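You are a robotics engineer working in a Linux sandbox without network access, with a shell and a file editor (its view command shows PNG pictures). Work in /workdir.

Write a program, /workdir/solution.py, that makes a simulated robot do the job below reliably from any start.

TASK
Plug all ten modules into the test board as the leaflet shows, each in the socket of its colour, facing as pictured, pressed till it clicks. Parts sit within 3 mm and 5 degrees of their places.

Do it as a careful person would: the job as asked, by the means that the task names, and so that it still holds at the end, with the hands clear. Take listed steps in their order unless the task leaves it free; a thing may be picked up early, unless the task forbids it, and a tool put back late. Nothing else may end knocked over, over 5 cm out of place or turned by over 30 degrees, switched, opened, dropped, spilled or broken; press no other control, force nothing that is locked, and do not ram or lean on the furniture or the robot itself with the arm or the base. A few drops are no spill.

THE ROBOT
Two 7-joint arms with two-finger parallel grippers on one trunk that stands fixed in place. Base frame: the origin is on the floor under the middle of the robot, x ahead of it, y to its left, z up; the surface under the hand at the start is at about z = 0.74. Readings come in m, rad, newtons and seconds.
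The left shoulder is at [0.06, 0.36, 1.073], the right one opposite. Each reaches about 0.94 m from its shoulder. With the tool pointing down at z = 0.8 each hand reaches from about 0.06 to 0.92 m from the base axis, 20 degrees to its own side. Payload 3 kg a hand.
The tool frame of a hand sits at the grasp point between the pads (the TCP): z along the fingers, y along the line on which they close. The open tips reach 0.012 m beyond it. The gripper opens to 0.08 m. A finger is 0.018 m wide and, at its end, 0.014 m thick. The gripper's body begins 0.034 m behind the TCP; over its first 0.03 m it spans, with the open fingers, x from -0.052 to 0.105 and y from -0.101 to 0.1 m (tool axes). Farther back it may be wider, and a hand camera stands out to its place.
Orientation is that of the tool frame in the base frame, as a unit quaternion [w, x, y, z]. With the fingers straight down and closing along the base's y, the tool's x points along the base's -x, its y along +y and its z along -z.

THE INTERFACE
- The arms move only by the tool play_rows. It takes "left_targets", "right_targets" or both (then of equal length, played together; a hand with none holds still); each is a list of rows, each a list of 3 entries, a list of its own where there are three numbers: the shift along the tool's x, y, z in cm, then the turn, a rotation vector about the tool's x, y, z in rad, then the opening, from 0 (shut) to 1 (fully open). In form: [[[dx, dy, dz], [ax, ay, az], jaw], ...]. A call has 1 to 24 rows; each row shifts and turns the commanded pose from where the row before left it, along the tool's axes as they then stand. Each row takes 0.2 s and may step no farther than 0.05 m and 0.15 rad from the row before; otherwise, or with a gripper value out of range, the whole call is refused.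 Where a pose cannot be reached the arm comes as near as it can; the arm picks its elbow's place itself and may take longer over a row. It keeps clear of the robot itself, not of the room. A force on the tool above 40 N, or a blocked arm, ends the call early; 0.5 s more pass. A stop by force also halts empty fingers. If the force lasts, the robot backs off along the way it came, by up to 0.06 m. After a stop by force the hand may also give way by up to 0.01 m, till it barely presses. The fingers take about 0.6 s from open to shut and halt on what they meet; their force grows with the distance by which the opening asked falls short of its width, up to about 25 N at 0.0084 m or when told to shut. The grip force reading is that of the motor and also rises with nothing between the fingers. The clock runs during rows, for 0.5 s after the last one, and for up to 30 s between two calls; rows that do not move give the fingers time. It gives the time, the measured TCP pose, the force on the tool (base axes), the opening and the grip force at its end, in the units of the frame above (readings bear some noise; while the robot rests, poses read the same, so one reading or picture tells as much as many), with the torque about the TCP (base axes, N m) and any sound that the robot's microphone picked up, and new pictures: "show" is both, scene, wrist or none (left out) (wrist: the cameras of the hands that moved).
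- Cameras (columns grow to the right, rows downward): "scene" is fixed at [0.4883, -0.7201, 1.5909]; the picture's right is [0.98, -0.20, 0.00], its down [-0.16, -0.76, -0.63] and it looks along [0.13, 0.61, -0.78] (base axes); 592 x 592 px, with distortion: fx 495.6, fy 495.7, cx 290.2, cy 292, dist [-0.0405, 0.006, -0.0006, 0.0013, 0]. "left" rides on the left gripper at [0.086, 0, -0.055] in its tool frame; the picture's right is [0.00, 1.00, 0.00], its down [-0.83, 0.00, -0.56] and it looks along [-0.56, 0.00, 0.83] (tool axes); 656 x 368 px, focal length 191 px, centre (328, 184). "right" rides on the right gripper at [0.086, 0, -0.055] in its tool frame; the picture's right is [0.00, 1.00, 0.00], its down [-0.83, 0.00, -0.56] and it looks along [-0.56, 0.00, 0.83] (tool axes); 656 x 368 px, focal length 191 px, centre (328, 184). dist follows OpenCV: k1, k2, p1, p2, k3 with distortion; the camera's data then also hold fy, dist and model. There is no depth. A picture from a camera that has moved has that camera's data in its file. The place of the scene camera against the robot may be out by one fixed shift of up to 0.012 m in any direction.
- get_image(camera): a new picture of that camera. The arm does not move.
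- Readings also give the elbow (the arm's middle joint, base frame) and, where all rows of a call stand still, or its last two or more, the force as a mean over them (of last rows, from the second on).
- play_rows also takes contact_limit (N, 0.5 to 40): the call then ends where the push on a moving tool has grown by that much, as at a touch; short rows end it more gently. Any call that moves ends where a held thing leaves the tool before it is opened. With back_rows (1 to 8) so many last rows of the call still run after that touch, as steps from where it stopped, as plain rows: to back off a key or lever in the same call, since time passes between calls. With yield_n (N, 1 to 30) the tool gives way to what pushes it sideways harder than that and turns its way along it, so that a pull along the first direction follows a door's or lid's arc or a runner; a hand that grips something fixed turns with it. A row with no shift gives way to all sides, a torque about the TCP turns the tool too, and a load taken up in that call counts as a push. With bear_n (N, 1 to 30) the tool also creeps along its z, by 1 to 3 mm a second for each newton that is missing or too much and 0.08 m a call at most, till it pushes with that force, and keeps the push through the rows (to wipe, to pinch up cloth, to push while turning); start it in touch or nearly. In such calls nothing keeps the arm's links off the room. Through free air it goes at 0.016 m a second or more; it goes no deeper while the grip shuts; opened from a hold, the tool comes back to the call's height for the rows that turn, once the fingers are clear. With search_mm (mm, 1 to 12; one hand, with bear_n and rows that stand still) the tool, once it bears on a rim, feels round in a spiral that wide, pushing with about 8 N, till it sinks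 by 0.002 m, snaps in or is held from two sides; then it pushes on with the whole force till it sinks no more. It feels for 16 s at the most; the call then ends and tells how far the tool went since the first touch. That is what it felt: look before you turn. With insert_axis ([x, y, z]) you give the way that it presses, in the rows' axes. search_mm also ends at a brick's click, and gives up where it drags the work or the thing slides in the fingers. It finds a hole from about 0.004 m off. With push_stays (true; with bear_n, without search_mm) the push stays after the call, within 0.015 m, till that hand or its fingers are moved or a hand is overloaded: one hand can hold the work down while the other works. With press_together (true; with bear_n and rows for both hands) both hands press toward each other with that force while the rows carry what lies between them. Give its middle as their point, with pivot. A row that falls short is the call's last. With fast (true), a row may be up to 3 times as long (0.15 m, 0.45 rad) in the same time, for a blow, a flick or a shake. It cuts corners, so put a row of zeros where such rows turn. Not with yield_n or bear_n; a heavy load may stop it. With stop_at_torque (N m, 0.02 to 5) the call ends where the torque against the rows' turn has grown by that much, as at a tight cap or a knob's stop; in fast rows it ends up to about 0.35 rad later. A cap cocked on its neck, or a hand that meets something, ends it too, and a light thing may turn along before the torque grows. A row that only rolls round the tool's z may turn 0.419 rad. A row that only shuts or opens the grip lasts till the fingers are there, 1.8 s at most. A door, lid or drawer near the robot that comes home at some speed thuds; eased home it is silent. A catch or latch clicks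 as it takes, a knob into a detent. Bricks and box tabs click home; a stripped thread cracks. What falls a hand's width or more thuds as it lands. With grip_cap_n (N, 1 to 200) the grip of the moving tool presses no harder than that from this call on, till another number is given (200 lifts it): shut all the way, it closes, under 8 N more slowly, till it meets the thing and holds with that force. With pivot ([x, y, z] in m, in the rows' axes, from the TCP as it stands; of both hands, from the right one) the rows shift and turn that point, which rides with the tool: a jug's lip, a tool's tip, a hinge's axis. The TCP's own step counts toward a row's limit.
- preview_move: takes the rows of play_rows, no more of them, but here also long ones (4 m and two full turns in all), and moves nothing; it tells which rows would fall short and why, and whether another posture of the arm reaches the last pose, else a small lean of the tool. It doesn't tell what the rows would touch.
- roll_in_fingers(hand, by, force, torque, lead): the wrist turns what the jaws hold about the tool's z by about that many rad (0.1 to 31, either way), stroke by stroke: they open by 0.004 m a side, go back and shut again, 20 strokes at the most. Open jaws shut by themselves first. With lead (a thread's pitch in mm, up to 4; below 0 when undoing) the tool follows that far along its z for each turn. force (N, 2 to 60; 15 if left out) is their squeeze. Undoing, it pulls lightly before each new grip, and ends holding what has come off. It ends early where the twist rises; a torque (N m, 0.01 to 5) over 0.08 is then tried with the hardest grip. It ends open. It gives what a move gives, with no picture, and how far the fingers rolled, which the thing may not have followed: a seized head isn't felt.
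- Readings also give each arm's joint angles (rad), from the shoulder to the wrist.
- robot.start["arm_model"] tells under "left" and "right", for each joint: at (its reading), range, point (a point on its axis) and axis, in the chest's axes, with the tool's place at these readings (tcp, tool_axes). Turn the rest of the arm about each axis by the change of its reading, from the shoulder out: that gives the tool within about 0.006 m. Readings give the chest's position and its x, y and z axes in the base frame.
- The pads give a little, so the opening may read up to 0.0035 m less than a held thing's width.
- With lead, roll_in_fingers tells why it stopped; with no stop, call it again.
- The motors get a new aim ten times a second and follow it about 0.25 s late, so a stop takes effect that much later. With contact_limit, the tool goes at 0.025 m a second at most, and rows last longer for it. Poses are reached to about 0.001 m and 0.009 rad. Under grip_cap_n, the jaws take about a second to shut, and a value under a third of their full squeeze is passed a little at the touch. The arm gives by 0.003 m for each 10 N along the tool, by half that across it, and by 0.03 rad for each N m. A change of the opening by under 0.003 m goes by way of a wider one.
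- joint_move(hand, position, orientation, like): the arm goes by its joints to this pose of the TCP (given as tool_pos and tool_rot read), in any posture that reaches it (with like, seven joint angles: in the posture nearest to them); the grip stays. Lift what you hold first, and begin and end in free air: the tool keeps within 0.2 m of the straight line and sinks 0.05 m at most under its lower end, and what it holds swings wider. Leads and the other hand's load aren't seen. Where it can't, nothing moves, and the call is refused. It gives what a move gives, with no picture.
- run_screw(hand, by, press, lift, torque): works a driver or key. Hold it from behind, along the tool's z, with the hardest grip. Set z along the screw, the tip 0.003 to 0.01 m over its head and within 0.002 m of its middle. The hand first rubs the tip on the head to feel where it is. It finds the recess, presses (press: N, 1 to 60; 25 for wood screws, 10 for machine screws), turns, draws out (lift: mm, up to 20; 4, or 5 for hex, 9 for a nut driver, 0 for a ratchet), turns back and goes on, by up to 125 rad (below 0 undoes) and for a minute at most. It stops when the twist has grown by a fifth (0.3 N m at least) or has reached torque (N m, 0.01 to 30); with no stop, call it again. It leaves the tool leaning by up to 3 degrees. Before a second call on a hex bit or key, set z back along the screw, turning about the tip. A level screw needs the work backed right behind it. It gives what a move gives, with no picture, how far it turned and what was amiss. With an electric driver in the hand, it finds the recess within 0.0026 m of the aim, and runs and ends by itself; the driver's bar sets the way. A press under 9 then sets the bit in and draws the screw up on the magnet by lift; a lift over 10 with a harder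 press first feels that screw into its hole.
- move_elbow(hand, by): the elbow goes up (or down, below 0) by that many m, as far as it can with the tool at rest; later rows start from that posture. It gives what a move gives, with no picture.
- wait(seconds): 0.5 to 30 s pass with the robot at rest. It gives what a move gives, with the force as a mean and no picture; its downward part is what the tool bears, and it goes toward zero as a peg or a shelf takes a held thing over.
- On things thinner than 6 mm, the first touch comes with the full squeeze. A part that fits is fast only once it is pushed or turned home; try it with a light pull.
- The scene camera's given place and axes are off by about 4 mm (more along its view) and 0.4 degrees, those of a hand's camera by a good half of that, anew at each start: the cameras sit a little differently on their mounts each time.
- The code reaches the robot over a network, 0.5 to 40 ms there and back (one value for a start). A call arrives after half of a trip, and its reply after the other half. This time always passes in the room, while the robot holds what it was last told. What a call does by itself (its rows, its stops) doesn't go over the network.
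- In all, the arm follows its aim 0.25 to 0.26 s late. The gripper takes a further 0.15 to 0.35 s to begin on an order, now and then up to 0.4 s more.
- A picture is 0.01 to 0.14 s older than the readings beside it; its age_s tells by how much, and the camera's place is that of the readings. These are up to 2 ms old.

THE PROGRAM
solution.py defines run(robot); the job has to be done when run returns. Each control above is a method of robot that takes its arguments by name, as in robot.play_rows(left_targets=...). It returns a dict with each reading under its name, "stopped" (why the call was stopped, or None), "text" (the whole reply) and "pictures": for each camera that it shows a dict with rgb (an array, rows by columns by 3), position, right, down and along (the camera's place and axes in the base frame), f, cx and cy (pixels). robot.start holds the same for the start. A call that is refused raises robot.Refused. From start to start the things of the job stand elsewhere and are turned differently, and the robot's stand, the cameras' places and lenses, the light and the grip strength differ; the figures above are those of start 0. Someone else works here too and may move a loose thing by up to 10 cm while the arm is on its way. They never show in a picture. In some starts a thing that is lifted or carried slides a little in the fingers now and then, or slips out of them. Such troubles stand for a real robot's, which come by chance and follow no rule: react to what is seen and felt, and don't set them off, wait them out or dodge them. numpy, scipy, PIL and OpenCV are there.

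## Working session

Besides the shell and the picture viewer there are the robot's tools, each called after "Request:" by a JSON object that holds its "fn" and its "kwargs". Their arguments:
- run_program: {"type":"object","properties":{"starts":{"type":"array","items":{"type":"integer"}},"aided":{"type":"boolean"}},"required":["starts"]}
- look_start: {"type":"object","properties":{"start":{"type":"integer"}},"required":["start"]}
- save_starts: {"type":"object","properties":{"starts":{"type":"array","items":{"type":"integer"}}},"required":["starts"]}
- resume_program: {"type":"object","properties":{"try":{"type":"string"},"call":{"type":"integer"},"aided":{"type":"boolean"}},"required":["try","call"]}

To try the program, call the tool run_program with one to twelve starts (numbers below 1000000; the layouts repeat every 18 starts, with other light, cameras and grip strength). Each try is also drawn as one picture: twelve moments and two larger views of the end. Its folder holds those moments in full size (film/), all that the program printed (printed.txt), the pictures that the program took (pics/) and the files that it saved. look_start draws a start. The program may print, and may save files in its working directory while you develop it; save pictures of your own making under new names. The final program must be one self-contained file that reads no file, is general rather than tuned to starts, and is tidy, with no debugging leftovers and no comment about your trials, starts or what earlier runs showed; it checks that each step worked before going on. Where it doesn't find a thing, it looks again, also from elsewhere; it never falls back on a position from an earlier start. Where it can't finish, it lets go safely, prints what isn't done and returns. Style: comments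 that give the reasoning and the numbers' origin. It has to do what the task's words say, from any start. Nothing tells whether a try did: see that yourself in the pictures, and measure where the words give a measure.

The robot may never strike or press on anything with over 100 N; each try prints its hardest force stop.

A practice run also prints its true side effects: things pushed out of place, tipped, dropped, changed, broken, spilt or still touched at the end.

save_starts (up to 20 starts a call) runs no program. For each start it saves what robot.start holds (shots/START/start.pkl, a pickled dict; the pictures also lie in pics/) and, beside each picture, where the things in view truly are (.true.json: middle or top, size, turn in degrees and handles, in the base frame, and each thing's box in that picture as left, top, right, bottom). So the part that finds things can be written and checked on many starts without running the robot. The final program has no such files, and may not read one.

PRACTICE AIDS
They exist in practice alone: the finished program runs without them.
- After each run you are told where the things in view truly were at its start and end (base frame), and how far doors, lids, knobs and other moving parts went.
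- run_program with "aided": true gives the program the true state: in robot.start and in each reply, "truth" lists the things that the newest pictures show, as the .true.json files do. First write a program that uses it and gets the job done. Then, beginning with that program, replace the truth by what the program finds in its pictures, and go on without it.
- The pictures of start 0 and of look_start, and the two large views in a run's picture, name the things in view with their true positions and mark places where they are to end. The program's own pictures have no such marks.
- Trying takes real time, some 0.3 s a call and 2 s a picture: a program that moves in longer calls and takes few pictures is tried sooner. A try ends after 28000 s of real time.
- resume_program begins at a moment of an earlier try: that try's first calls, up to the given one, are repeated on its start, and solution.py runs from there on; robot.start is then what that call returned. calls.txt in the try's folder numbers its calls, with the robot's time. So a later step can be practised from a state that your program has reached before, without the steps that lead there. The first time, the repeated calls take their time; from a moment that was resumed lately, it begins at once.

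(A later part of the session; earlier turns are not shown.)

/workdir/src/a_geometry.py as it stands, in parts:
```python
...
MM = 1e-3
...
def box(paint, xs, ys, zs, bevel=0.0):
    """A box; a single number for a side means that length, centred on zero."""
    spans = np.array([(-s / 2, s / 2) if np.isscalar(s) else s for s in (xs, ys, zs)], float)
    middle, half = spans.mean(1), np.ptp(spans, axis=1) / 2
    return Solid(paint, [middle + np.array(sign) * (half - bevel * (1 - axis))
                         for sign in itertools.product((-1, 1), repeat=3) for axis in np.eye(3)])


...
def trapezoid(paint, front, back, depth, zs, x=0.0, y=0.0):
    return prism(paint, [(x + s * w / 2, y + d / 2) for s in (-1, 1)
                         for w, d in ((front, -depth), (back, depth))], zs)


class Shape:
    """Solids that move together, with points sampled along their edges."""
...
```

```bash
cd /workdir; cat src/a_geometry.py; cat dev/models.py; cat dev/fit.py; cat dev/fitboard.py
```

```text
import itertools

import cv2
import numpy as np
from scipy import ndimage
from scipy.spatial import ConvexHull
from scipy.spatial.transform import Rotation

MM = 1e-3
DEG = np.pi / 180
X, Y, Z = np.eye(3)
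TABLE = 0.740  # height of the mat, as felt with the finger tips


# ------------------------------------------------------------------ geometry

def turn(vector):
    """Rotation matrix (or matrices) of a rotation vector."""
    return Rotation.from_rotvec(vector).as_matrix()


def turn_vector(matrix):
    return Rotation.from_matrix(matrix).as_rotvec()


def unit(v):
    return v / np.maximum(np.linalg.norm(v, axis=-1, keepdims=True), 1e-12)


def pose(position=(0, 0, 0), rotation=np.eye(3)):
    """A 4 x 4 pose; broadcasts over leading axes."""
    position, rotation = np.asarray(position, float), np.asarray(rotation)
    T = np.zeros(np.broadcast_shapes(position.shape[:-1], rotation.shape[:-2]) + (4, 4))
    T[..., :3, :3], T[..., :3, 3], T[..., 3, 3] = rotation, position, 1
    return T


def inverse(T):
    return np.linalg.inv(T)


def carry(T, points):
    """The points (n x 3) moved by the pose or poses T."""
    return points @ np.swapaxes(T[..., :3, :3], -1, -2) + T[..., None, :3, 3]


def spread(n):
    """n directions spread evenly over the sphere (Fibonacci spiral)."""
    z = 1 - (2 * np.arange(n) + 1) / n
    a = np.arange(n) * np.pi * (3 - 5 ** 0.5)
    return np.stack([np.sqrt(1 - z * z) * np.cos(a), np.sqrt(1 - z * z) * np.sin(a), z], 1)


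class Solid:
    """A convex piece of one paint, given by its corners in mm."""

    def __init__(self, paint, corners):
        self.paint = paint
        hull = ConvexHull(np.asarray(corners, float) * MM)
        self.corners = hull.points[hull.vertices]
        self.triangles, self.facing = hull.points[hull.simplices], hull.equations[:, :3]
        _, first = np.unique(np.round(self.facing, 4) + 0.0, axis=0, return_index=True)
        self.planes = hull.equations[first]
        self.edges = [(*np.delete(self.triangles[i], k, 0), self.facing[i], self.facing[j])
                      for i, around in enumerate(hull.neighbors) for k, j in enumerate(around)
                      if i < j and self.facing[i] @ self.facing[j] < 0.9999]


def box(paint, xs, ys, zs, bevel=0.0):
    """A box; a single number for a side means that length, centred on zero."""
    spans = np.array([(-s / 2, s / 2) if np.isscalar(s) else s for s in (xs, ys, zs)], float)
    middle, half = spans.mean(1), np.ptp(spans, axis=1) / 2
    return Solid(paint, [middle + np.array(sign) * (half - bevel * (1 - axis))
                         for sign in itertools.product((-1, 1), repeat=3) for axis in np.eye(3)])


def prism(paint, outline, zs):
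    return Solid(paint, [(x, y, z) for x, y in outline for z in zs])


def disc(paint, x, y, radius, zs, sides=12):
    a = (np.arange(sides) + 0.5) * 2 * np.pi / sides
    return prism(paint, zip(x + radius * np.cos(a), y + radius * np.sin(a)), zs)


def trapezoid(paint, front, back, depth, zs, x=0.0, y=0.0):
    return prism(paint, [(x + s * w / 2, y + d / 2) for s in (-1, 1)
                         for w, d in ((front, -depth), (back, depth))], zs)


class Shape:
    """Solids that move together, with points sampled along their edges."""

    def __init__(self, solids, step=1.0 * MM):
        self.solids = solids
        self.corners = np.vstack([s.corners for s in solids])
        self.planes = np.vstack([s.planes for s in solids]).astype(np.float32)
        self.first = np.cumsum([0] + [len(s.planes) for s in solids[:-1]])
        rows = []
        for k, solid in enumerate(solids):
            for a, b, left, right in solid.edges:
                length = np.linalg.norm(b - a)
                n = int(length / step + 0.7)
                rows += [(*(a + (b - a) * (i + 0.5) / n), *(b - a) / length, *left, *right, k)
                         for i in range(n)]
        rows = np.array(rows)
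        # An edge buried in, or running on flush into, a solid of the same paint shows nothing.
        paints = np.array([s.paint for s in solids])
        owner = rows[:, 12].astype(int)
        twins = (paints[owner, None] == paints) & (owner[:, None] != np.arange(len(solids)))
        rows = rows[~(twins & (self.gaps(rows[:, :3]) < 0.01 * MM)).any(1)]
        self.points, self.tangents, self.left, self.right = np.split(rows[:, :12], 4, axis=1)
        self.owner = rows[:, 12].astype(int)
        self.sharp = (self.left * self.right).sum(1) < 0.45

    def gaps(self, points):
        """About how far each point lies outside each solid (below zero: inside)."""
        heights = points.astype(np.float32) @ self.planes[:, :3].T + self.planes[:, 3]
        return np.maximum.reduceat(heights, self.first, axis=-1)

    def entries(self, starts, rays, shrink=0.0):
        """Where, in ray lengths, each ray enters each solid; infinite where it misses."""
        heights = starts.astype(np.float32) @ self.planes[:, :3].T + (self.planes[:, 3] + shrink)
        slopes = rays.astype(np.float32) @ self.planes[:, :3].T
        slopes[slopes == 0] = 1e-12
        t = -heights / slopes
        enter = np.maximum.reduceat(np.where(slopes < 0, t, 0), self.first, axis=-1)
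        leave = np.minimum.reduceat(np.where(slopes > 0, t, np.inf), self.first, axis=-1)
        return np.where(enter < leave, enter, np.inf)

    def hides(self, points, eye):
        """Whether the shape stands between each point and the eye."""
        return self.entries(points, eye - points, 0.02 * MM).min(-1) < 1

    def outline(self, eye):
        """Indices of the edge points that show from the eye: rims and sharp creases."""
        sight = eye - self.points
        left, right = (sight * self.left).sum(1) > 0, (sight * self.right).sum(1) > 0
        index = np.nonzero((left != right) | (left & self.sharp))[0]
        return index[~self.hides(self.points[index], eye)]

import sys; sys.path.insert(0,'/workdir/src')
from a_geometry import *
SOCK=[('blue',-80,42,28.7,12.5,22.5,18.3,6),('blue',-40,42,28.7,12.5,22.5,18.3,6),('blue',40,42,28.7,12.5,22.5,18.3,6),('blue',80,42,28.7,12.5,22.5,18.3,6),
('black',0,42,16,13.7,10,7,7),('teal',0,-22,34.6,14.7,27.7,24,8),('beige',-68,-4,21,14,14,10,7),('purple',68,-4,25.8,14.3,18.5,15,7.2),('white',-68,-46,25,11.7,17.6,14,5.2),('yellow',68,-46,22.5,15.6,15.3,11.7,8.5)]
def board(S=SOCK,rim=25,pcb=(200,136,16.5),plate=(240,164,6)):
    s=[box('plate',plate[0],plate[1],(0,plate[2])),box('pcb',pcb[0],pcb[1],(pcb[2]-1.6,pcb[2]))]
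    for n,x,y,w,d,f,b,h in S:
        s+=[box(n,(x-w/2,x+w/2),(y-d/2,y+d/2),(pcb[2],rim)),trapezoid('hole',f,b,h,(rim,rim+0.05),x,y)]
    return Shape(s,1.5*MM)
from models import *
from PIL import Image
import pickle
class View:
    def __init__(s,p,hand,mount):
        U,_,V=np.linalg.svd(np.stack([p['right'],p['down'],p['along']],1))
        s.given=pose(p['position'],U@V); s.hand=hand; s.mount=mount; s.f=p['f']; s.c=np.array([p['cx'],p['cy']])-0.5
        s.rgb=p['rgb']; s.img=cv2.GaussianBlur(p['rgb'].astype(np.float32),(0,0),0.5); s.limit=238
    @property
    def T(s): return s.given@s.mount[s.hand]
    def project(s,P):
        q=carry(inverse(s.T),P); return s.f*q[...,:2]/q[...,2:]+s.c
def measure(v,shape,T,reach,block=None):
    eye=(inverse(T)@v.T)[:3,3]
    i=shape.outline(eye); P=carry(T,shape.points[i])
    uv=v.project(P); d=unit(v.project(P+shape.tangents[i]@T[:3,:3].T*1e-4)-uv); n=d[:,::-1]*[1,-1]
    ok=(uv[:,0]>5)&(uv[:,0]<650)&(uv[:,1]>5)&(uv[:,1]<v.limit)&(carry(inverse(v.T),P)[:,2]>0.02)
    if block is not None: ok&=~block(v,P)
    i,P,uv,d,n=i[ok],P[ok],uv[ok],d[ok],n[ok]
    if not len(i): return i,P,uv,n,np.zeros(0),np.zeros(0)
    s=np.arange(-reach-1,reach+1.01,0.5)
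    prof=0
    for a in (-1,0,1):
        q=(uv[:,None]+n[:,None]*s[:,None]+a*d[:,None]).astype(np.float32)
        prof=prof+cv2.remap(v.img,q[...,0],q[...,1],cv2.INTER_CUBIC,borderMode=cv2.BORDER_REPLICATE)/3
    g=np.linalg.norm(prof[:,2:]-prof[:,:-2],axis=2); s=s[1:-1]
    peak=(g[:,1:-1]>=g[:,2:])&(g[:,1:-1]>g[:,:-2])
    k=np.argmax(peak*g[:,1:-1]*np.exp(-0.5*(s[1:-1]/(0.6*reach))**2),1)+1; r=np.arange(len(k))
    a,b,c=g[r,k-1],g[r,k],g[r,k+1]
    off=s[k]+0.25*(a-c)/np.minimum(a-2*b+c,-1e-6)
    con=b/(prof.mean((1,2))+30)
    w=peak[r,k-1]*con**2/(con**2+0.15**2)
    return i,P,uv,n,np.where(w>0,off,0),w
def fit(views,shape,T,dofs=range(6),mounts=False,planes=False,reaches=(4,3,2,1.5,1.5),block=None,quiet=False):
    hands=sorted({v.hand for v in views}) if mounts else []
    NP=len(shape.planes)
    for reach in reaches:
        Js,rs,ws=[],[],[]
        for v in views:
            i,P,uv,n,off,w=measure(v,shape,T,reach,block)
            C=v.T; q=carry(inverse(C),P)
            gq=np.c_[n*v.f/q[:,2:],-(n*q[:,:2]).sum(1)*v.f/q[:,2]**2]   # d(pixel along n)/d(cam point)
            gm=gq@C[:3,:3].T@T[:3,:3]
            J=np.zeros((len(i),6+6*len(hands)+(NP if planes else 0)))
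            J[:,:6]=np.c_[gm,np.cross(shape.points[i],gm)]
            if mounts: k=6+6*hands.index(v.hand); J[:,k:k+6]=-np.c_[gq,np.cross(q,gq)]
            if planes:
                for row,e in enumerate(i):
                    o=shape.owner[e]; pl=shape.solids[o].planes[:,:3]
                    a=np.linalg.pinv(np.stack([shape.left[e],shape.right[e]])).T@gm[row]
                    J[row,6+6*len(hands)+shape.first[o]+np.argmax(pl@shape.left[e])]+=a[0]
                    J[row,6+6*len(hands)+shape.first[o]+np.argmax(pl@shape.right[e])]+=a[1]
            Js.append(J); rs.append(off); ws.append(w)
        J,r,w=np.vstack(Js),np.concatenate(rs),np.concatenate(ws)
        sig=np.full(J.shape[1],1e-9); sig[list(dofs)]=np.r_[[0.01]*3,[0.2]*3][list(dofs)]
        for k in range(len(hands)): sig[6+6*k:12+6*k]=[0.003]*3+[0.01]*3
        if planes: sig[6+6*len(hands):]=0.0004
        x=np.zeros(J.shape[1])
        for it in range(6):
            W=w/(1+((r-J@x)/(reach/4))**2); A=J*sig
            H=A.T@(A*W[:,None])+np.eye(len(x)); x=np.linalg.solve(H,A.T@(W*r))*sig
        T=T@pose(x[:3],turn(x[3:6]))
        for k,h in enumerate(hands): views[0].mount[h]=views[0].mount[h]@pose(x[6+6*k:9+6*k],turn(x[9+6*k:12+6*k]))
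    e=r-J@x
    if not quiet: print('n',len(r),'w',w.mean().round(2),'med',np.median(abs(e[w>0.5])).round(3),'pos',(T[:3,3]*1e3).round(2),'rot',np.degrees(turn_vector(T[:3,:3])).round(2))
    if planes:
        dp=x[6+6*len(hands):]; sd=(np.sqrt(np.diag(np.linalg.inv(H)))*sig)[6+6*len(hands):]
        for o,s in enumerate(shape.solids):
            t=''
            for k,pl in enumerate(s.planes):
                j=shape.first[o]+k
                if sd[j]<0.0002 and (abs(pl[:3]).max()>0.9) and (len(s.planes)<=8 or abs(pl[:3]).max()>0.999):
                    a=abs(pl[:3]).argmax()
                    if abs(pl[a])>0.999: t+=f" {'-+'[int(pl[a]>0)]}{'xyz'[a]}={(-pl[3]+dp[j])*1e3*np.sign(pl[a]):.2f}"
                    else: t+=f" {'-+'[int(pl[a]>0)]}{'xyz'[a]}~d{dp[j]*1e3:.2f}"
            if len(s.planes)>8 and len(s.planes)<20:
                side=abs(s.planes[:,2])<0.1
                if side.sum()>5: t+=f" dr={np.mean(dp[shape.first[o]:shape.first[o]+len(s.planes)][side])*1e3:.2f}"
            if t: print(' ',o,s.paint,t)
    return T
def overlay(v,shape,T,half=None,n=300,gain=1.2):
    uv=v.project(carry(T,shape.corners)); c=(uv.min(0)+uv.max(0))/2; h=half or np.ptp(uv,axis=0).max()/2*1.25
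    k=n/(2*h); M=np.array([[k,0,n/2-k*c[0]],[0,k,n/2-k*c[1]]])
    im=(np.clip((cv2.warpAffine(v.rgb,M,(n,n),flags=cv2.INTER_CUBIC)/255.)**0.7*gain,0,1)*255).astype(np.uint8)
    i=shape.outline((inverse(T)@v.T)[:3,3])
    for u in v.project(carry(T,shape.points[i]))@M[:,:2].T+M[:,2]:
        x,y=int(round(u[0])),int(round(u[1]))
        if 0<=x<n and 0<=y<n: im[y:y+1,x:x+2]=(255,40,40)
    return im
def grid(ims,cols):
    ims=list(ims)
    while len(ims)%cols: ims.append(np.zeros_like(ims[0]))
    return np.vstack([np.hstack(ims[i:i+cols]) for i in range(0,len(ims),cols)])
def mprint(m):
    for h,M in m.items(): print(h,(M[:3,3]*1e3).round(2),np.degrees(turn_vector(M[:3,:3])).round(2))
from fit import *
L=pickle.load(open('../runs/009_start29/log.pkl','rb'))
m={'left':np.eye(4),'right':np.eye(4)}
vs=[View(p,h,m) for r in L if r['tag']=='board' for h,p in r['pictures'].items()]
B=board(); T=pose((0.660,0.110,0.74),turn(Z*(-89.25*DEG)))
T=fit(vs,B,T,dofs=(0,1,5),mounts=True,reaches=(8,6,5,4,3,3,2,2,1.5)); mprint(m)
T=fit(vs,B,T,dofs=(0,1,5),mounts=True,reaches=(3,),planes=True); mprint(m)
Image.fromarray(grid([overlay(vs[i],B,T,n=900) for i in (0,7)],2)).save('../v.png')
```

```bash
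cd /workdir; cat dev/lib0.py dev/geo.py dev/mont.py dev/orb.py dev/show.py tab.py
```

```text
import numpy as np, pickle, time
from scipy.spatial.transform import Rotation as Rot
def qR(q): return Rot.from_quat([q[1],q[2],q[3],q[0]]).as_matrix()
def Rq(R):
    q=Rot.from_matrix(R).as_quat(); return [q[3],q[0],q[1],q[2]]
def Rz(a): return Rot.from_euler('z',a,degrees=True).as_matrix()
def Ry(a): return Rot.from_euler('y',a,degrees=True).as_matrix()
def Rx(a): return Rot.from_euler('x',a,degrees=True).as_matrix()
DOWN=np.diag([-1.,1,-1])
CAM=np.array([0.086,0,-0.055])
LOG=[]
class Arm:
    def __init__(s,robot,side):
        s.r=robot; s.side=side; s.last=robot.start; s.jaw=1.0
        s.cp,s.cR=s.pose()
    def pose(s):
        return np.array(s.last[s.side+'_tool_pos']),qR(s.last[s.side+'_tool_rot'])
    def rows(s,p,R,jaw,step=0.045,ast=0.14):
        p0,R0=s.cp,s.cR
        rv=Rot.from_matrix(R0.T@R).as_rotvec()
        n=max(1,int(np.ceil(max(np.linalg.norm(p-p0)/step,np.linalg.norm(rv)/ast))))
        out=[]
        for i in range(n):
            Ri=R0@Rot.from_rotvec(rv*i/n).as_matrix()
            out.append([list(Ri.T@(p-p0)/n*100),list(rv/n),jaw])
        return out
    def move(s,p,R=None,jaw=None,show=None,step=0.045,ast=0.14,hold=0,**kw):
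        p=np.array(p,float); R=s.cR if R is None else R
        if jaw is not None: s.jaw=jaw
        rows=s.rows(p,R,s.jaw,step,ast)+[[[0,0,0],[0,0,0],s.jaw]]*hold
        while rows:
            k=dict(kw)
            if show and len(rows)<=24: k['show']=show
            s.last=s.r.play_rows(**{s.side+'_targets':rows[:24]},**k); rows=rows[24:]
            if s.last['stopped']: print('STOP',s.last['stopped']); break
        s.cp,s.cR=p,R
        mp,mR=s.pose()
        e=(mp-p)*1000; ea=np.degrees(Rot.from_matrix(mR@R.T).as_rotvec())
        if s.last['stopped'] or np.linalg.norm(e)>5: s.cp,s.cR=mp,mR
        print(s.side,'move',p.round(4),'err mm',e.round(1),'deg',ea.round(2),'t',s.last['t'],'F',s.last[s.side+'_contact_force'],'w',s.last[s.side+'_gripper_width'])
        if show: LOG.append(s.last)
        return s.last
def dump(name='log.pkl'):
    pickle.dump(LOG,open(name,'wb'))
import numpy as np, json
from PIL import Image
def load(path):
    d=json.load(open(path[:-4]+'.json')); d={k:(np.array(v) if isinstance(v,list) else v) for k,v in d.items()}
    d['rgb']=np.array(Image.open(path).convert('RGB')); return d
def ray(c,u,v):
    d=c['along']+c['right']*(u-c['cx'])/c['f']+c['down']*(v-c['cy'])/c['f']; return d/np.linalg.norm(d)
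def proj(c,P):
    d=np.asarray(P)-c['position']; z=d@c['along']
    return np.stack([c['cx']+c['f']*(d@c['right'])/z,c['cy']+c['f']*(d@c['down'])/z],-1)
def tri(obs):
    A=np.zeros((3,3));b=np.zeros(3)
    for c,u,v in obs:
        d=ray(c,u,v);M=np.eye(3)-np.outer(d,d);A+=M;b+=M@c['position']
    return np.linalg.solve(A,b)
import cv2
def lookat(cam,P,half=0.026,n=300,up=(0,0,1.),gamma=0.7,gain=None):
    P=np.array(P,float); d=P-cam['position']; dist=np.linalg.norm(d); d/=dist
    r=np.cross(d,up); r/=np.linalg.norm(r); dn=np.cross(d,r)
    a,b=np.meshgrid(np.linspace(-half,half,n),np.linspace(-half,half,n))
    Q=P+a[...,None]*r+b[...,None]*dn
    uv=proj(cam,Q).astype(np.float32)
    im=cv2.remap(cam['rgb'],uv[...,0]-.5,uv[...,1]-.5,cv2.INTER_CUBIC)
    im=(im/255.)**gamma
    if gain: im=im*gain
    return (np.clip(im,0,1)*255).astype(np.uint8)
def grid(ims,cols):
    ims=list(ims)
    while len(ims)%cols: ims.append(np.zeros_like(ims[0]))
    return np.vstack([np.hstack(ims[i:i+cols]) for i in range(0,len(ims),cols)])
import sys
from PIL import Image, ImageDraw
def mont(files,out,cols=2,scale=1.0,crop=None):
    ims=[Image.open(f).convert('RGB') for f in files]
    if crop: ims=[i.crop(crop) for i in ims]
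    ims=[i.resize((int(i.width*scale),int(i.height*scale)),Image.LANCZOS) for i in ims]
    w=max(i.width for i in ims); h=max(i.height for i in ims)
    rows=(len(ims)+cols-1)//cols
    m=Image.new('RGB',(w*cols,h*rows))
    for k,i in enumerate(ims):
        ImageDraw.Draw(i).text((2,2),files[k].split('/')[-1],fill=(255,255,0))
        m.paste(i,((k%cols)*w,(k//cols)*h))
    m.save(out)
if __name__=='__main__':
    crop=None
    a=sys.argv[1:]
    if a[0].startswith('crop='): crop=tuple(map(int,a[0][5:].split(','))); a=a[1:]
    mont(a[3:],a[0],int(a[1]),float(a[2]),crop)
from geo import *
import pickle,sys
L=pickle.load(open('../runs/006_start11/log.pkl','rb'))
pics=[list(r['pictures'].values())[0] for r in L]
C=[(0.506,0.357,0.758),(0.478,0.15,0.758),(0.567,0.153,0.758),(0.553,0.021,0.752),(0.478,0.028,0.754),(0.375,0.041,0.751),(0.741,-0.22,0.764)]
if __name__=='__main__':
    ims=[]
    for k in map(int,sys.argv[1:]):
        ps=pics[12+16*k:28+16*k]
        ims+=[lookat(p,C[k],n=225,half=0.028,gain=1.3) for p in ps[:8]+ps[8:][::-1]]
    Image.fromarray(grid(ims,8)).save('../v.png')
from geo import *
import pickle,sys
L=pickle.load(open('../runs/009_start29/log.pkl','rb'))
if __name__=='__main__':
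    ims=[]
    for n in ('blue','teal','beige','purple','white','yellow','black'):
        V='left' if n=='black' else 'right'
        for r in L:
            if r['tag']==n:
                ims.append(lookat(r['pictures'][V],[0.55,0.005 if n!='black' else -0.005,1.02],half=0.024,n=200,up=(0,0,1.),gain=1.1))
    Image.fromarray(grid(ims,9)).save('../v.png')
    ims=[r['pictures']['right']['rgb'] for r in L if r['tag']=='hand']+[r['pictures']['left']['rgb'] for r in L if r['tag']=='blue held']
    Image.fromarray(cv2.resize(grid(ims,2),None,fx=1.3,fy=1.3,interpolation=cv2.INTER_CUBIC)).save('../v2.png')
import json,pickle,numpy as np
import sys
for s in map(int,sys.argv[1:]):
    d=pickle.load(open(f'shots/{s}/start.pkl','rb'))
    th={}
    for c in ('scene','left','right'):
        for t in json.load(open(f'shots/{s}/pics/000_{c}.true.json'))['things']:
            th[(t['name'],tuple(t['centre']))]=t
    p=d['pictures']
    print('==',s,'scene',p['scene']['position'],p['scene']['along'],p['scene']['f'],p['scene']['rgb'].shape,'wrist f',p['left']['f'],p['right']['f'],p['left']['rgb'].shape,'L',d['left_tool_pos'],'R',d['right_tool_pos'],'chest',d['chest position'])
    for t in th.values(): print('   ',t['name'][:22].ljust(22),t['centre'],t['size'],t['yaw'],t['tilt'],t['foot_top_z'],{k:v for k,v in t.items() if k not in('name','centre','size','yaw','tilt','foot_top_z','box')} or '')
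```

View /workdir/v.png

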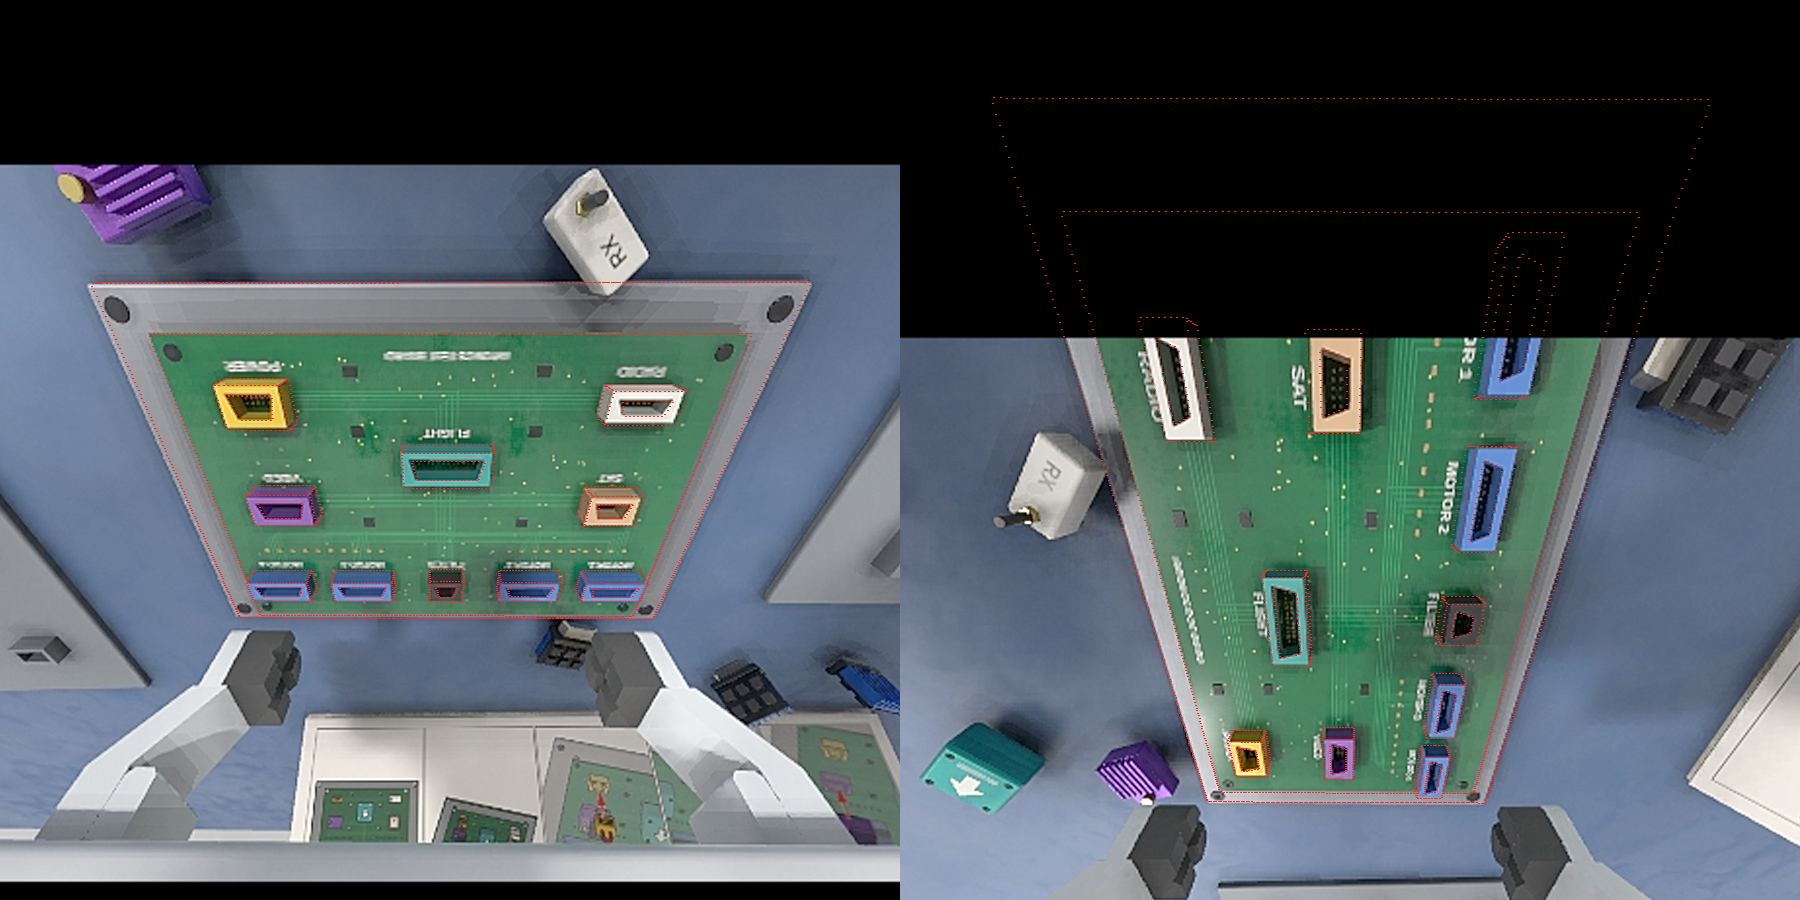

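```bash
cd /workdir; python3 tab.py 0 16 | cut -c1-220; cat shots/0/pics/000_scene.true.json | head -c 1500; cat runs/009_start29/calls.txt | head -8
```

```text
== 0 scene [ 0.4883 -0.7201  1.5909] [ 0.128   0.6149 -0.7782] 495.6 (592, 592, 3) wrist f 191.3 191.3 (368, 656, 3) L [0.5876, 0.1558, 0.9979] R [0.618, -0.2892, 1.0033] chest [-0.0001, -0.0, 1.073]
    blue speed module      [0.754, 0.345, 0.758] [0.03, 0.012, 0.036] 143.0 0 [0.74, 0.776] 
    blue speed module      [0.51, -0.053, 0.758] [0.03, 0.012, 0.036] 80.0 0 [0.74, 0.776] 
    blue speed module      [0.55, -0.118, 0.758] [0.03, 0.012, 0.036] -43.0 0 [0.74, 0.776] 
    blue speed module      [0.85, -0.015, 0.746] [0.03, 0.012, 0.036] 99.0 90 [0.74, 0.752] 
    teal flight module     [0.582, -0.19, 0.754] [0.036, 0.036, 0.028] 22.0 0 [0.74, 0.768] 
    beige satellite module [0.808, -0.035, 0.753] [0.026, 0.026, 0.022] -61.0 90 [0.74, 0.766] 
    white radio module     [0.618, -0.125, 0.758] [0.028, 0.014, 0.037] -90.0 0 [0.74, 0.777] 
    purple video module    [0.594, -0.51, 0.752] [0.032, 0.022, 0.024] -25.0 0 [0.74, 0.764] 
    black filter module    [0.913, -0.347, 0.758] [0.016, 0.014, 0.036] 171.0 0 [0.74, 0.776] 
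    yellow power plug      [0.821, -0.163, 0.75] [0.021, 0.012, 0.036] 175.0 90 [0.74, 0.761] 
    speed module holder    [0.69, 0.177, 0.748] [0.175, 0.18, 0.016] -90.0 0 [0.74, 0.756] 
    module holder          [0.715, -0.36, 0.748] [0.18, 0.25, 0.016] -90.0 0 [0.74, 0.756] 
== 16 scene [ 0.358  -0.7487  1.4355] [ 0.2597  0.739  -0.6217] 439.5 (592, 592, 3) wrist f 191.3 191.3 (368, 656, 3) L [0.5089, 0.2281, 1.0646] R [0.4946, -0.2076, 1.0684] chest [0.0001, 0.0001, 1.0731]
    blue speed module      [0.701, 0.308, 0.764] [0.03, 0.012, 0.036] -92.0 0 [0.746, 0.782] 
    blue speed module      [0.433, 0.179, 0.758] [0.03, 0.012, 0.036] 22.0 0 [0.74, 0.776] 
    blue speed module      [0.543, 0.265, 0.758] [0.03, 0.012, 0.036] 95.0 0 [0.74, 0.776] 
    blue speed module      [0.54, 0.173, 0.758] [0.03, 0.012, 0.036] 92.0 0 [0.74, 0.776] 
    teal flight module     [0.438, -0.134, 0.754] [0.036, 0.036, 0.028] 121.0 0 [0.74, 0.768] 
    beige satellite module [0.405, -0.23, 0.751] [0.026, 0.026, 0.022] -51.0 0 [0.74, 0.762] 
    white radio module     [0.945, -0.271, 0.758] [0.028, 0.014, 0.037] -13.0 0 [0.74, 0.777] 
    purple video module    [0.724, -0.134, 0.752] [0.032, 0.022, 0.024] -168.0 180 [0.74, 0.764] 
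    black filter module    [0.681, -0.352, 0.764] [0.016, 0.014, 0.036] 66.0 0 [0.746, 0.782] 
    yellow power plug      [0.514, -0.049, 0.758] [0.021, 0.012, 0.036] -12.0 0 [0.74, 0.776] 
    speed module holder    [0.704, 0.256, 0.748] [0.175, 0.18, 0.016] -77.0 0 [0.74, 0.756] 
    module holder          [0.674, -0.277, 0.748] [0.18, 0.25, 0.016] -91.0 0 [0.74, 0.756] 
{"time_s": 0.0, "things": [{"name": "blue speed module", "centre": [0.754, 0.345, 0.758], "size": [0.03, 0.012, 0.036], "yaw": 143.0, "tilt": 0, "foot_top_z": [0.74, 0.776]}, {"name": "blue speed module", "centre": [0.51, -0.053, 0.758], "size": [0.03, 0.012, 0.036], "yaw": 80.0, "tilt": 0, "foot_top_z": [0.74, 0.776], "box": [232, 285, 239, 305]}, {"name": "blue speed module", "centre": [0.55, -0.118, 0.758], "size": [0.03, 0.012, 0.036], "yaw": -43.0, "tilt": 0, "foot_top_z": [0.74, 0.776], "box": [251, 308, 267, 325]}, {"name": "blue speed module", "centre": [0.85, -0.015, 0.746], "size": [0.03, 0.012, 0.036], "yaw": 99.0, "tilt": 90, "foot_top_z": [0.74, 0.752], "box": [371, 256, 391, 270]}, {"name": "teal flight module", "centre": [0.582, -0.19, 0.754], "size": [0.036, 0.036, 0.028], "yaw": 22.0, "tilt": 0, "foot_top_z": [0.74, 0.768], "box": [269, 331, 293, 355]}, {"name": "beige satellite module", "centre": [0.808, -0.035, 0.753], "size": [0.026, 0.026, 0.022], "yaw": -61.0, "tilt": 90, "foot_top_z": [0.74, 0.766], "box": [360, 262, 374, 278]}, {"name": "white radio module", "centre": [0.618, -0.125, 0.758], "size": [0.028, 0.014, 0.037], "yaw": -90.0, "tilt": 0, "foot_top_z": [0.74, 0.777], "box": [287, 307, 296, 322]}, {"name": "purple video module", "centre": [0.594, -0.51, 0.752], "size": [0.032, 0.022, 0.024], "yaw": -25.0, "tilt": 0, "foot_top_z": [0.74, 0.764], "box": [316, 496, 337, 517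]}, {"name": "black filter module", "centre": [0.913, -0.347, 0.758], "size"1 2.4 s play_rows
2 4.9 s play_rows
3 6.6 s play_rows
4 8.7 s play_rows
5 10.7 s play_rows
6 12.6 s play_rows
7 15.1 s play_rows
8 17.9 s play_rows
```

```bash
cd /workdir/dev; cat > models.py <<'E'
import sys; sys.path.insert(0,'/workdir/src')
from a_geometry import *
SOCK=[('blue',-80,42,27.8,12.3,22.5,18.3,5.5),('blue',-40,42,27.8,12.3,22.5,18.3,5.5),('blue',40,42,27.8,12.3,22.5,18.3,5.5),('blue',80,42,27.8,12.3,22.5,18.3,5.5),
('black',0,42,15.4,13.6,9.5,6.6,6.2),('teal',0,-22,33.7,14.1,27.6,24,8.3),('beige',-68,-4,19.9,13.3,14.5,10.5,7.3),('purple',68,-4,24.5,13.8,18.6,15,7.2),('white',-68,-46,24,11,17.7,14,5.2),('yellow',68,-46,21.3,14.7,14.8,11.2,8.6)]
def board(S=SOCK,rim=24.7,pcb=(200,136,16.5),plate=(244,164,6)):
    s=[box('plate',plate[0],plate[1],(0,plate[2])),box('pcb',pcb[0],pcb[1],(pcb[2]-1.6,pcb[2]))]
    for n,x,y,w,d,f,b,h in S:
        s+=[box(n,(x-w/2,x+w/2),(y-d/2,y+d/2),(pcb[2],rim)),trapezoid('hole',f,b,h,(rim,rim+0.05),x,y)]
    return Shape(s,1.5*MM)
E
sed -i 's/-89.25/-90/' fitboard.py; python3 fitboard.py; python3 orb.py 0 1 2
```

```text
n 57712 w 0.76 med 0.436 pos [660.4  110.08 740.  ] rot [ -0.    -0.   -90.01]
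left [-0.48 -0.05  0.07] [-0.1  -0.29 -0.16]
right [ 0.76  0.8  -2.21] [-0.07  0.28  0.04]
n 57710 w 0.81 med 0.353 pos [660.59 110.2  740.  ] rot [ -0.    -0.   -90.06]
  0 plate  -x=-121.51 -y=-82.07 -z=0.68 +z=5.57 +y=81.31 +x=121.56
  1 pcb  -x=-99.84 -y=-68.34 -z=15.33 +z=15.58 +y=67.86 +x=99.85
  2 blue  -x=-93.60 -y=35.79 -z=14.84 +z=24.72 +y=48.20 +x=-65.89
  3 hole  -x~d0.06 -y=39.86 -z=24.54 +z=24.55 +y=45.14 +x~d0.31
  4 blue  -x=-53.62 -y=35.82 -z=14.63 +z=24.99 +y=47.95 +x=-25.93
  5 hole  -x~d0.03 -y=39.84 -z=24.49 +z=24.46 +y=45.22 +x~d0.15
  6 blue  -x=26.20 -y=35.63 -z=14.81 +z=24.99 +y=47.95 +x=53.82
  7 hole  -x~d0.05 -y=39.62 -z=24.71 +z=24.70 +y=44.92 +x~d-0.27
  8 blue  -x=66.12 -y=35.79 -z=15.10 +z=24.89 +y=47.92 +x=93.41
  9 hole  -x~d0.12 -y=39.65 -z=24.52 +z=24.57 +y=44.82 +x~d-0.43
  10 black  -x=-7.63 -y=34.97 -z=15.25 +z=24.61 +y=48.51 +x=7.72
  11 hole  -x~d0.01 -y=39.35 -z=24.58 +z=24.68 +y=45.37 +x~d-0.08
  12 teal  -x=-16.72 -y=-29.46 -z=16.45 +z=24.58 +y=-15.38 +x=16.92
  13 hole  -x~d-0.10 -y=-26.54 -z=24.53 +z=24.58 +y=-18.23 +x~d-0.11
  14 beige  -x=-77.70 -y=-10.00 -z=15.96 +z=24.62 +y=3.16 +x=-57.82
  15 hole  -x~d-0.06 -y=-7.06 -z=24.53 +z=24.47 +y=0.25 +x~d0.23
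  16 purple  -x=55.68 -y=-10.61 -z=15.73 +z=24.93 +y=3.09 +x=80.00
  17 hole  -x~d0.30 -y=-7.23 -z=24.59 +z=24.68 +y=-0.09 +x~d-0.21
  18 white  -x=-79.80 -y=-51.79 -z=15.90 +z=24.51 +y=-40.81 +x=-55.85
  19 hole  -x~d-0.11 -y=-48.89 -z=24.44 +z=24.46 +y=-43.75 +x~d0.15
  20 yellow  -x=57.37 -y=-53.69 -z=16.02 +z=24.64 +y=-39.10 +x=78.47
  21 hole  -x~d0.27 -y=-50.76 -z=24.55 +z=24.70 +y=-42.16 +x~d-0.42
left [-0.53 -0.44  0.78] [-0.13 -0.28 -0.12]
right [ 1.07  0.71 -2.1 ] [-0.07  0.18  0.04]
```

View /workdir/v.png

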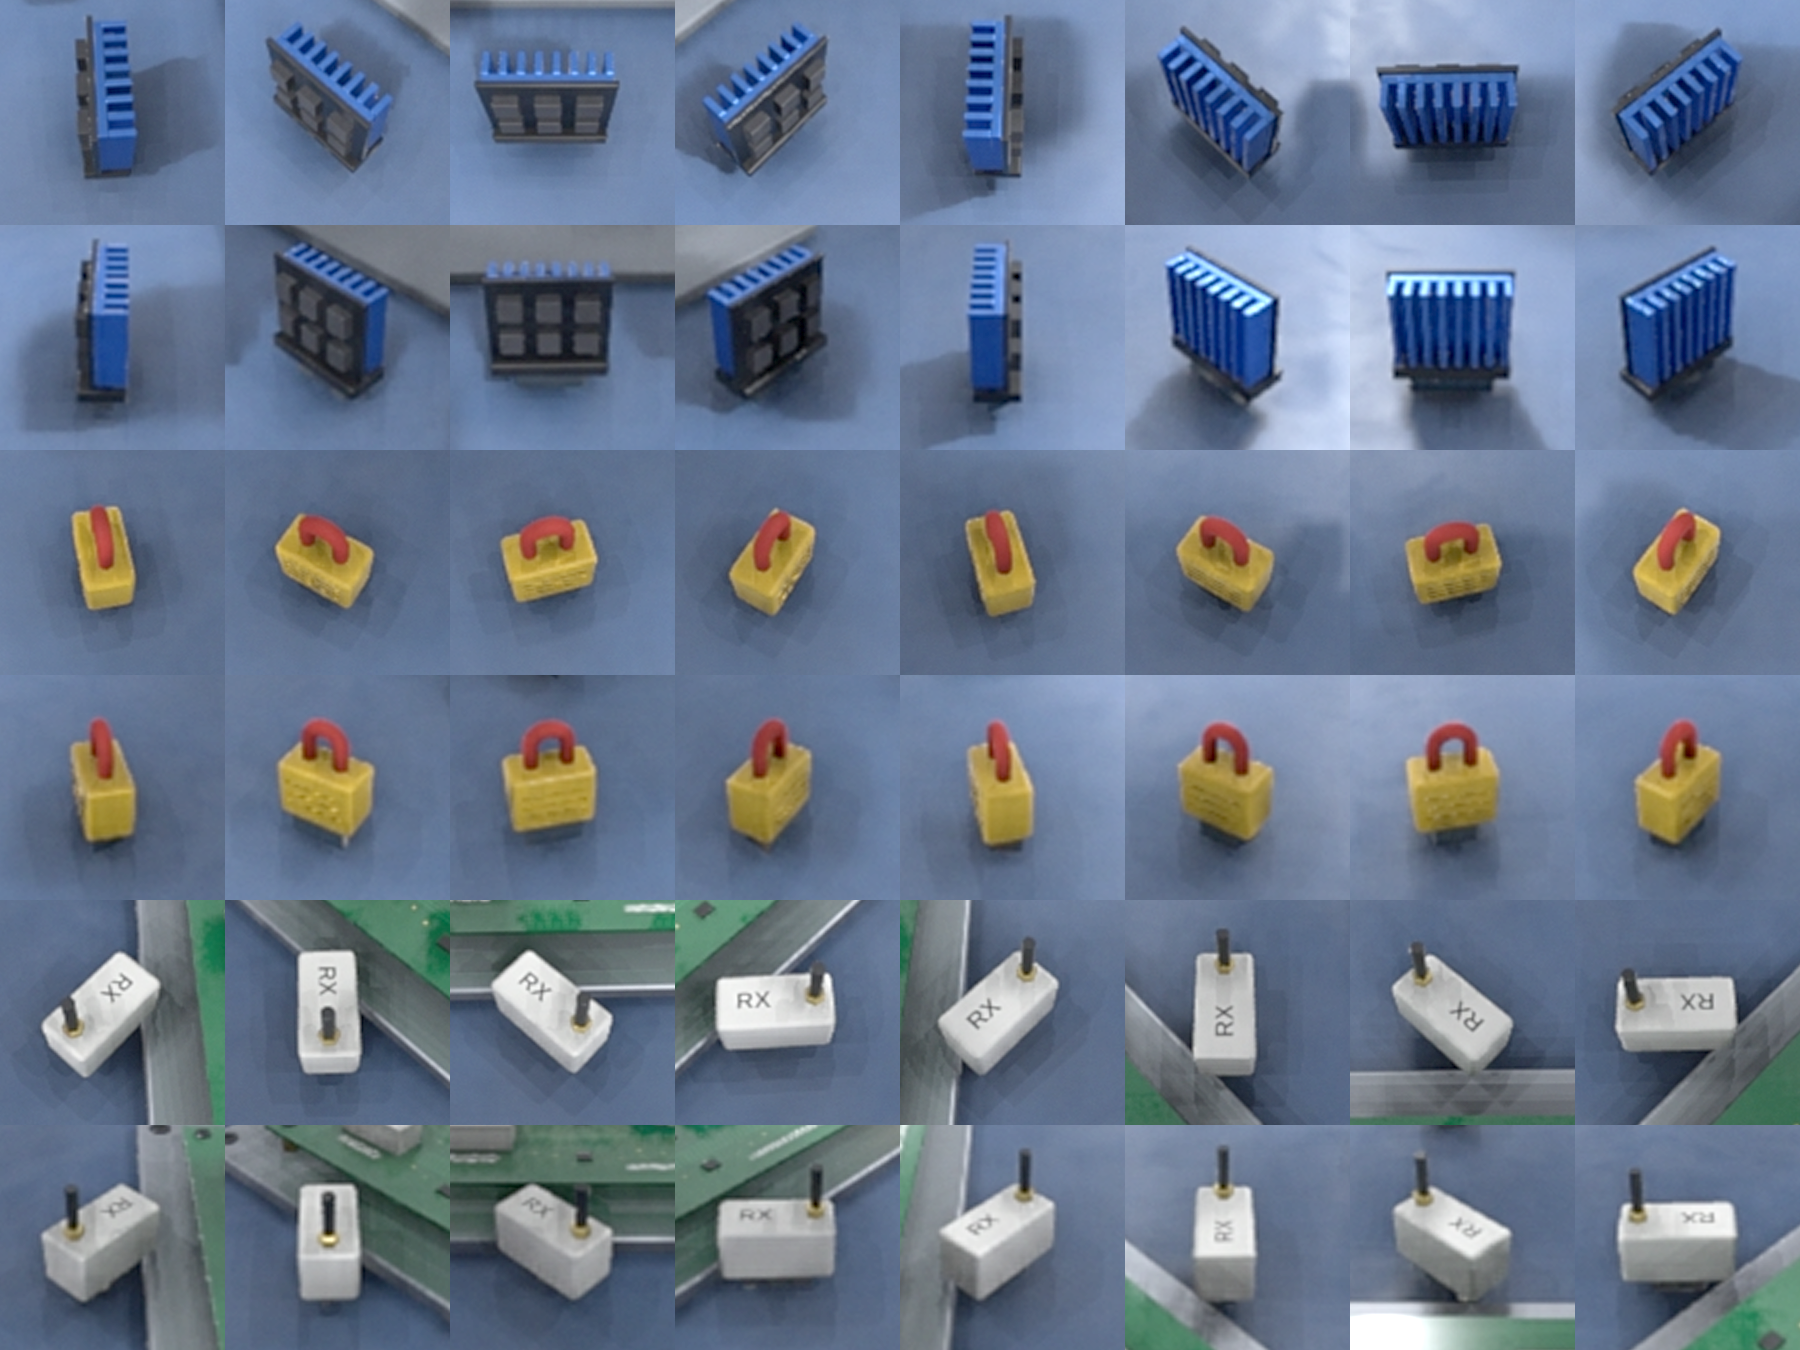

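```bash
cd /workdir/dev; python3 orb.py 3 4 5 6; cp ../v.png ../v3.png; python3 show.py
```

```text
(no output)
```

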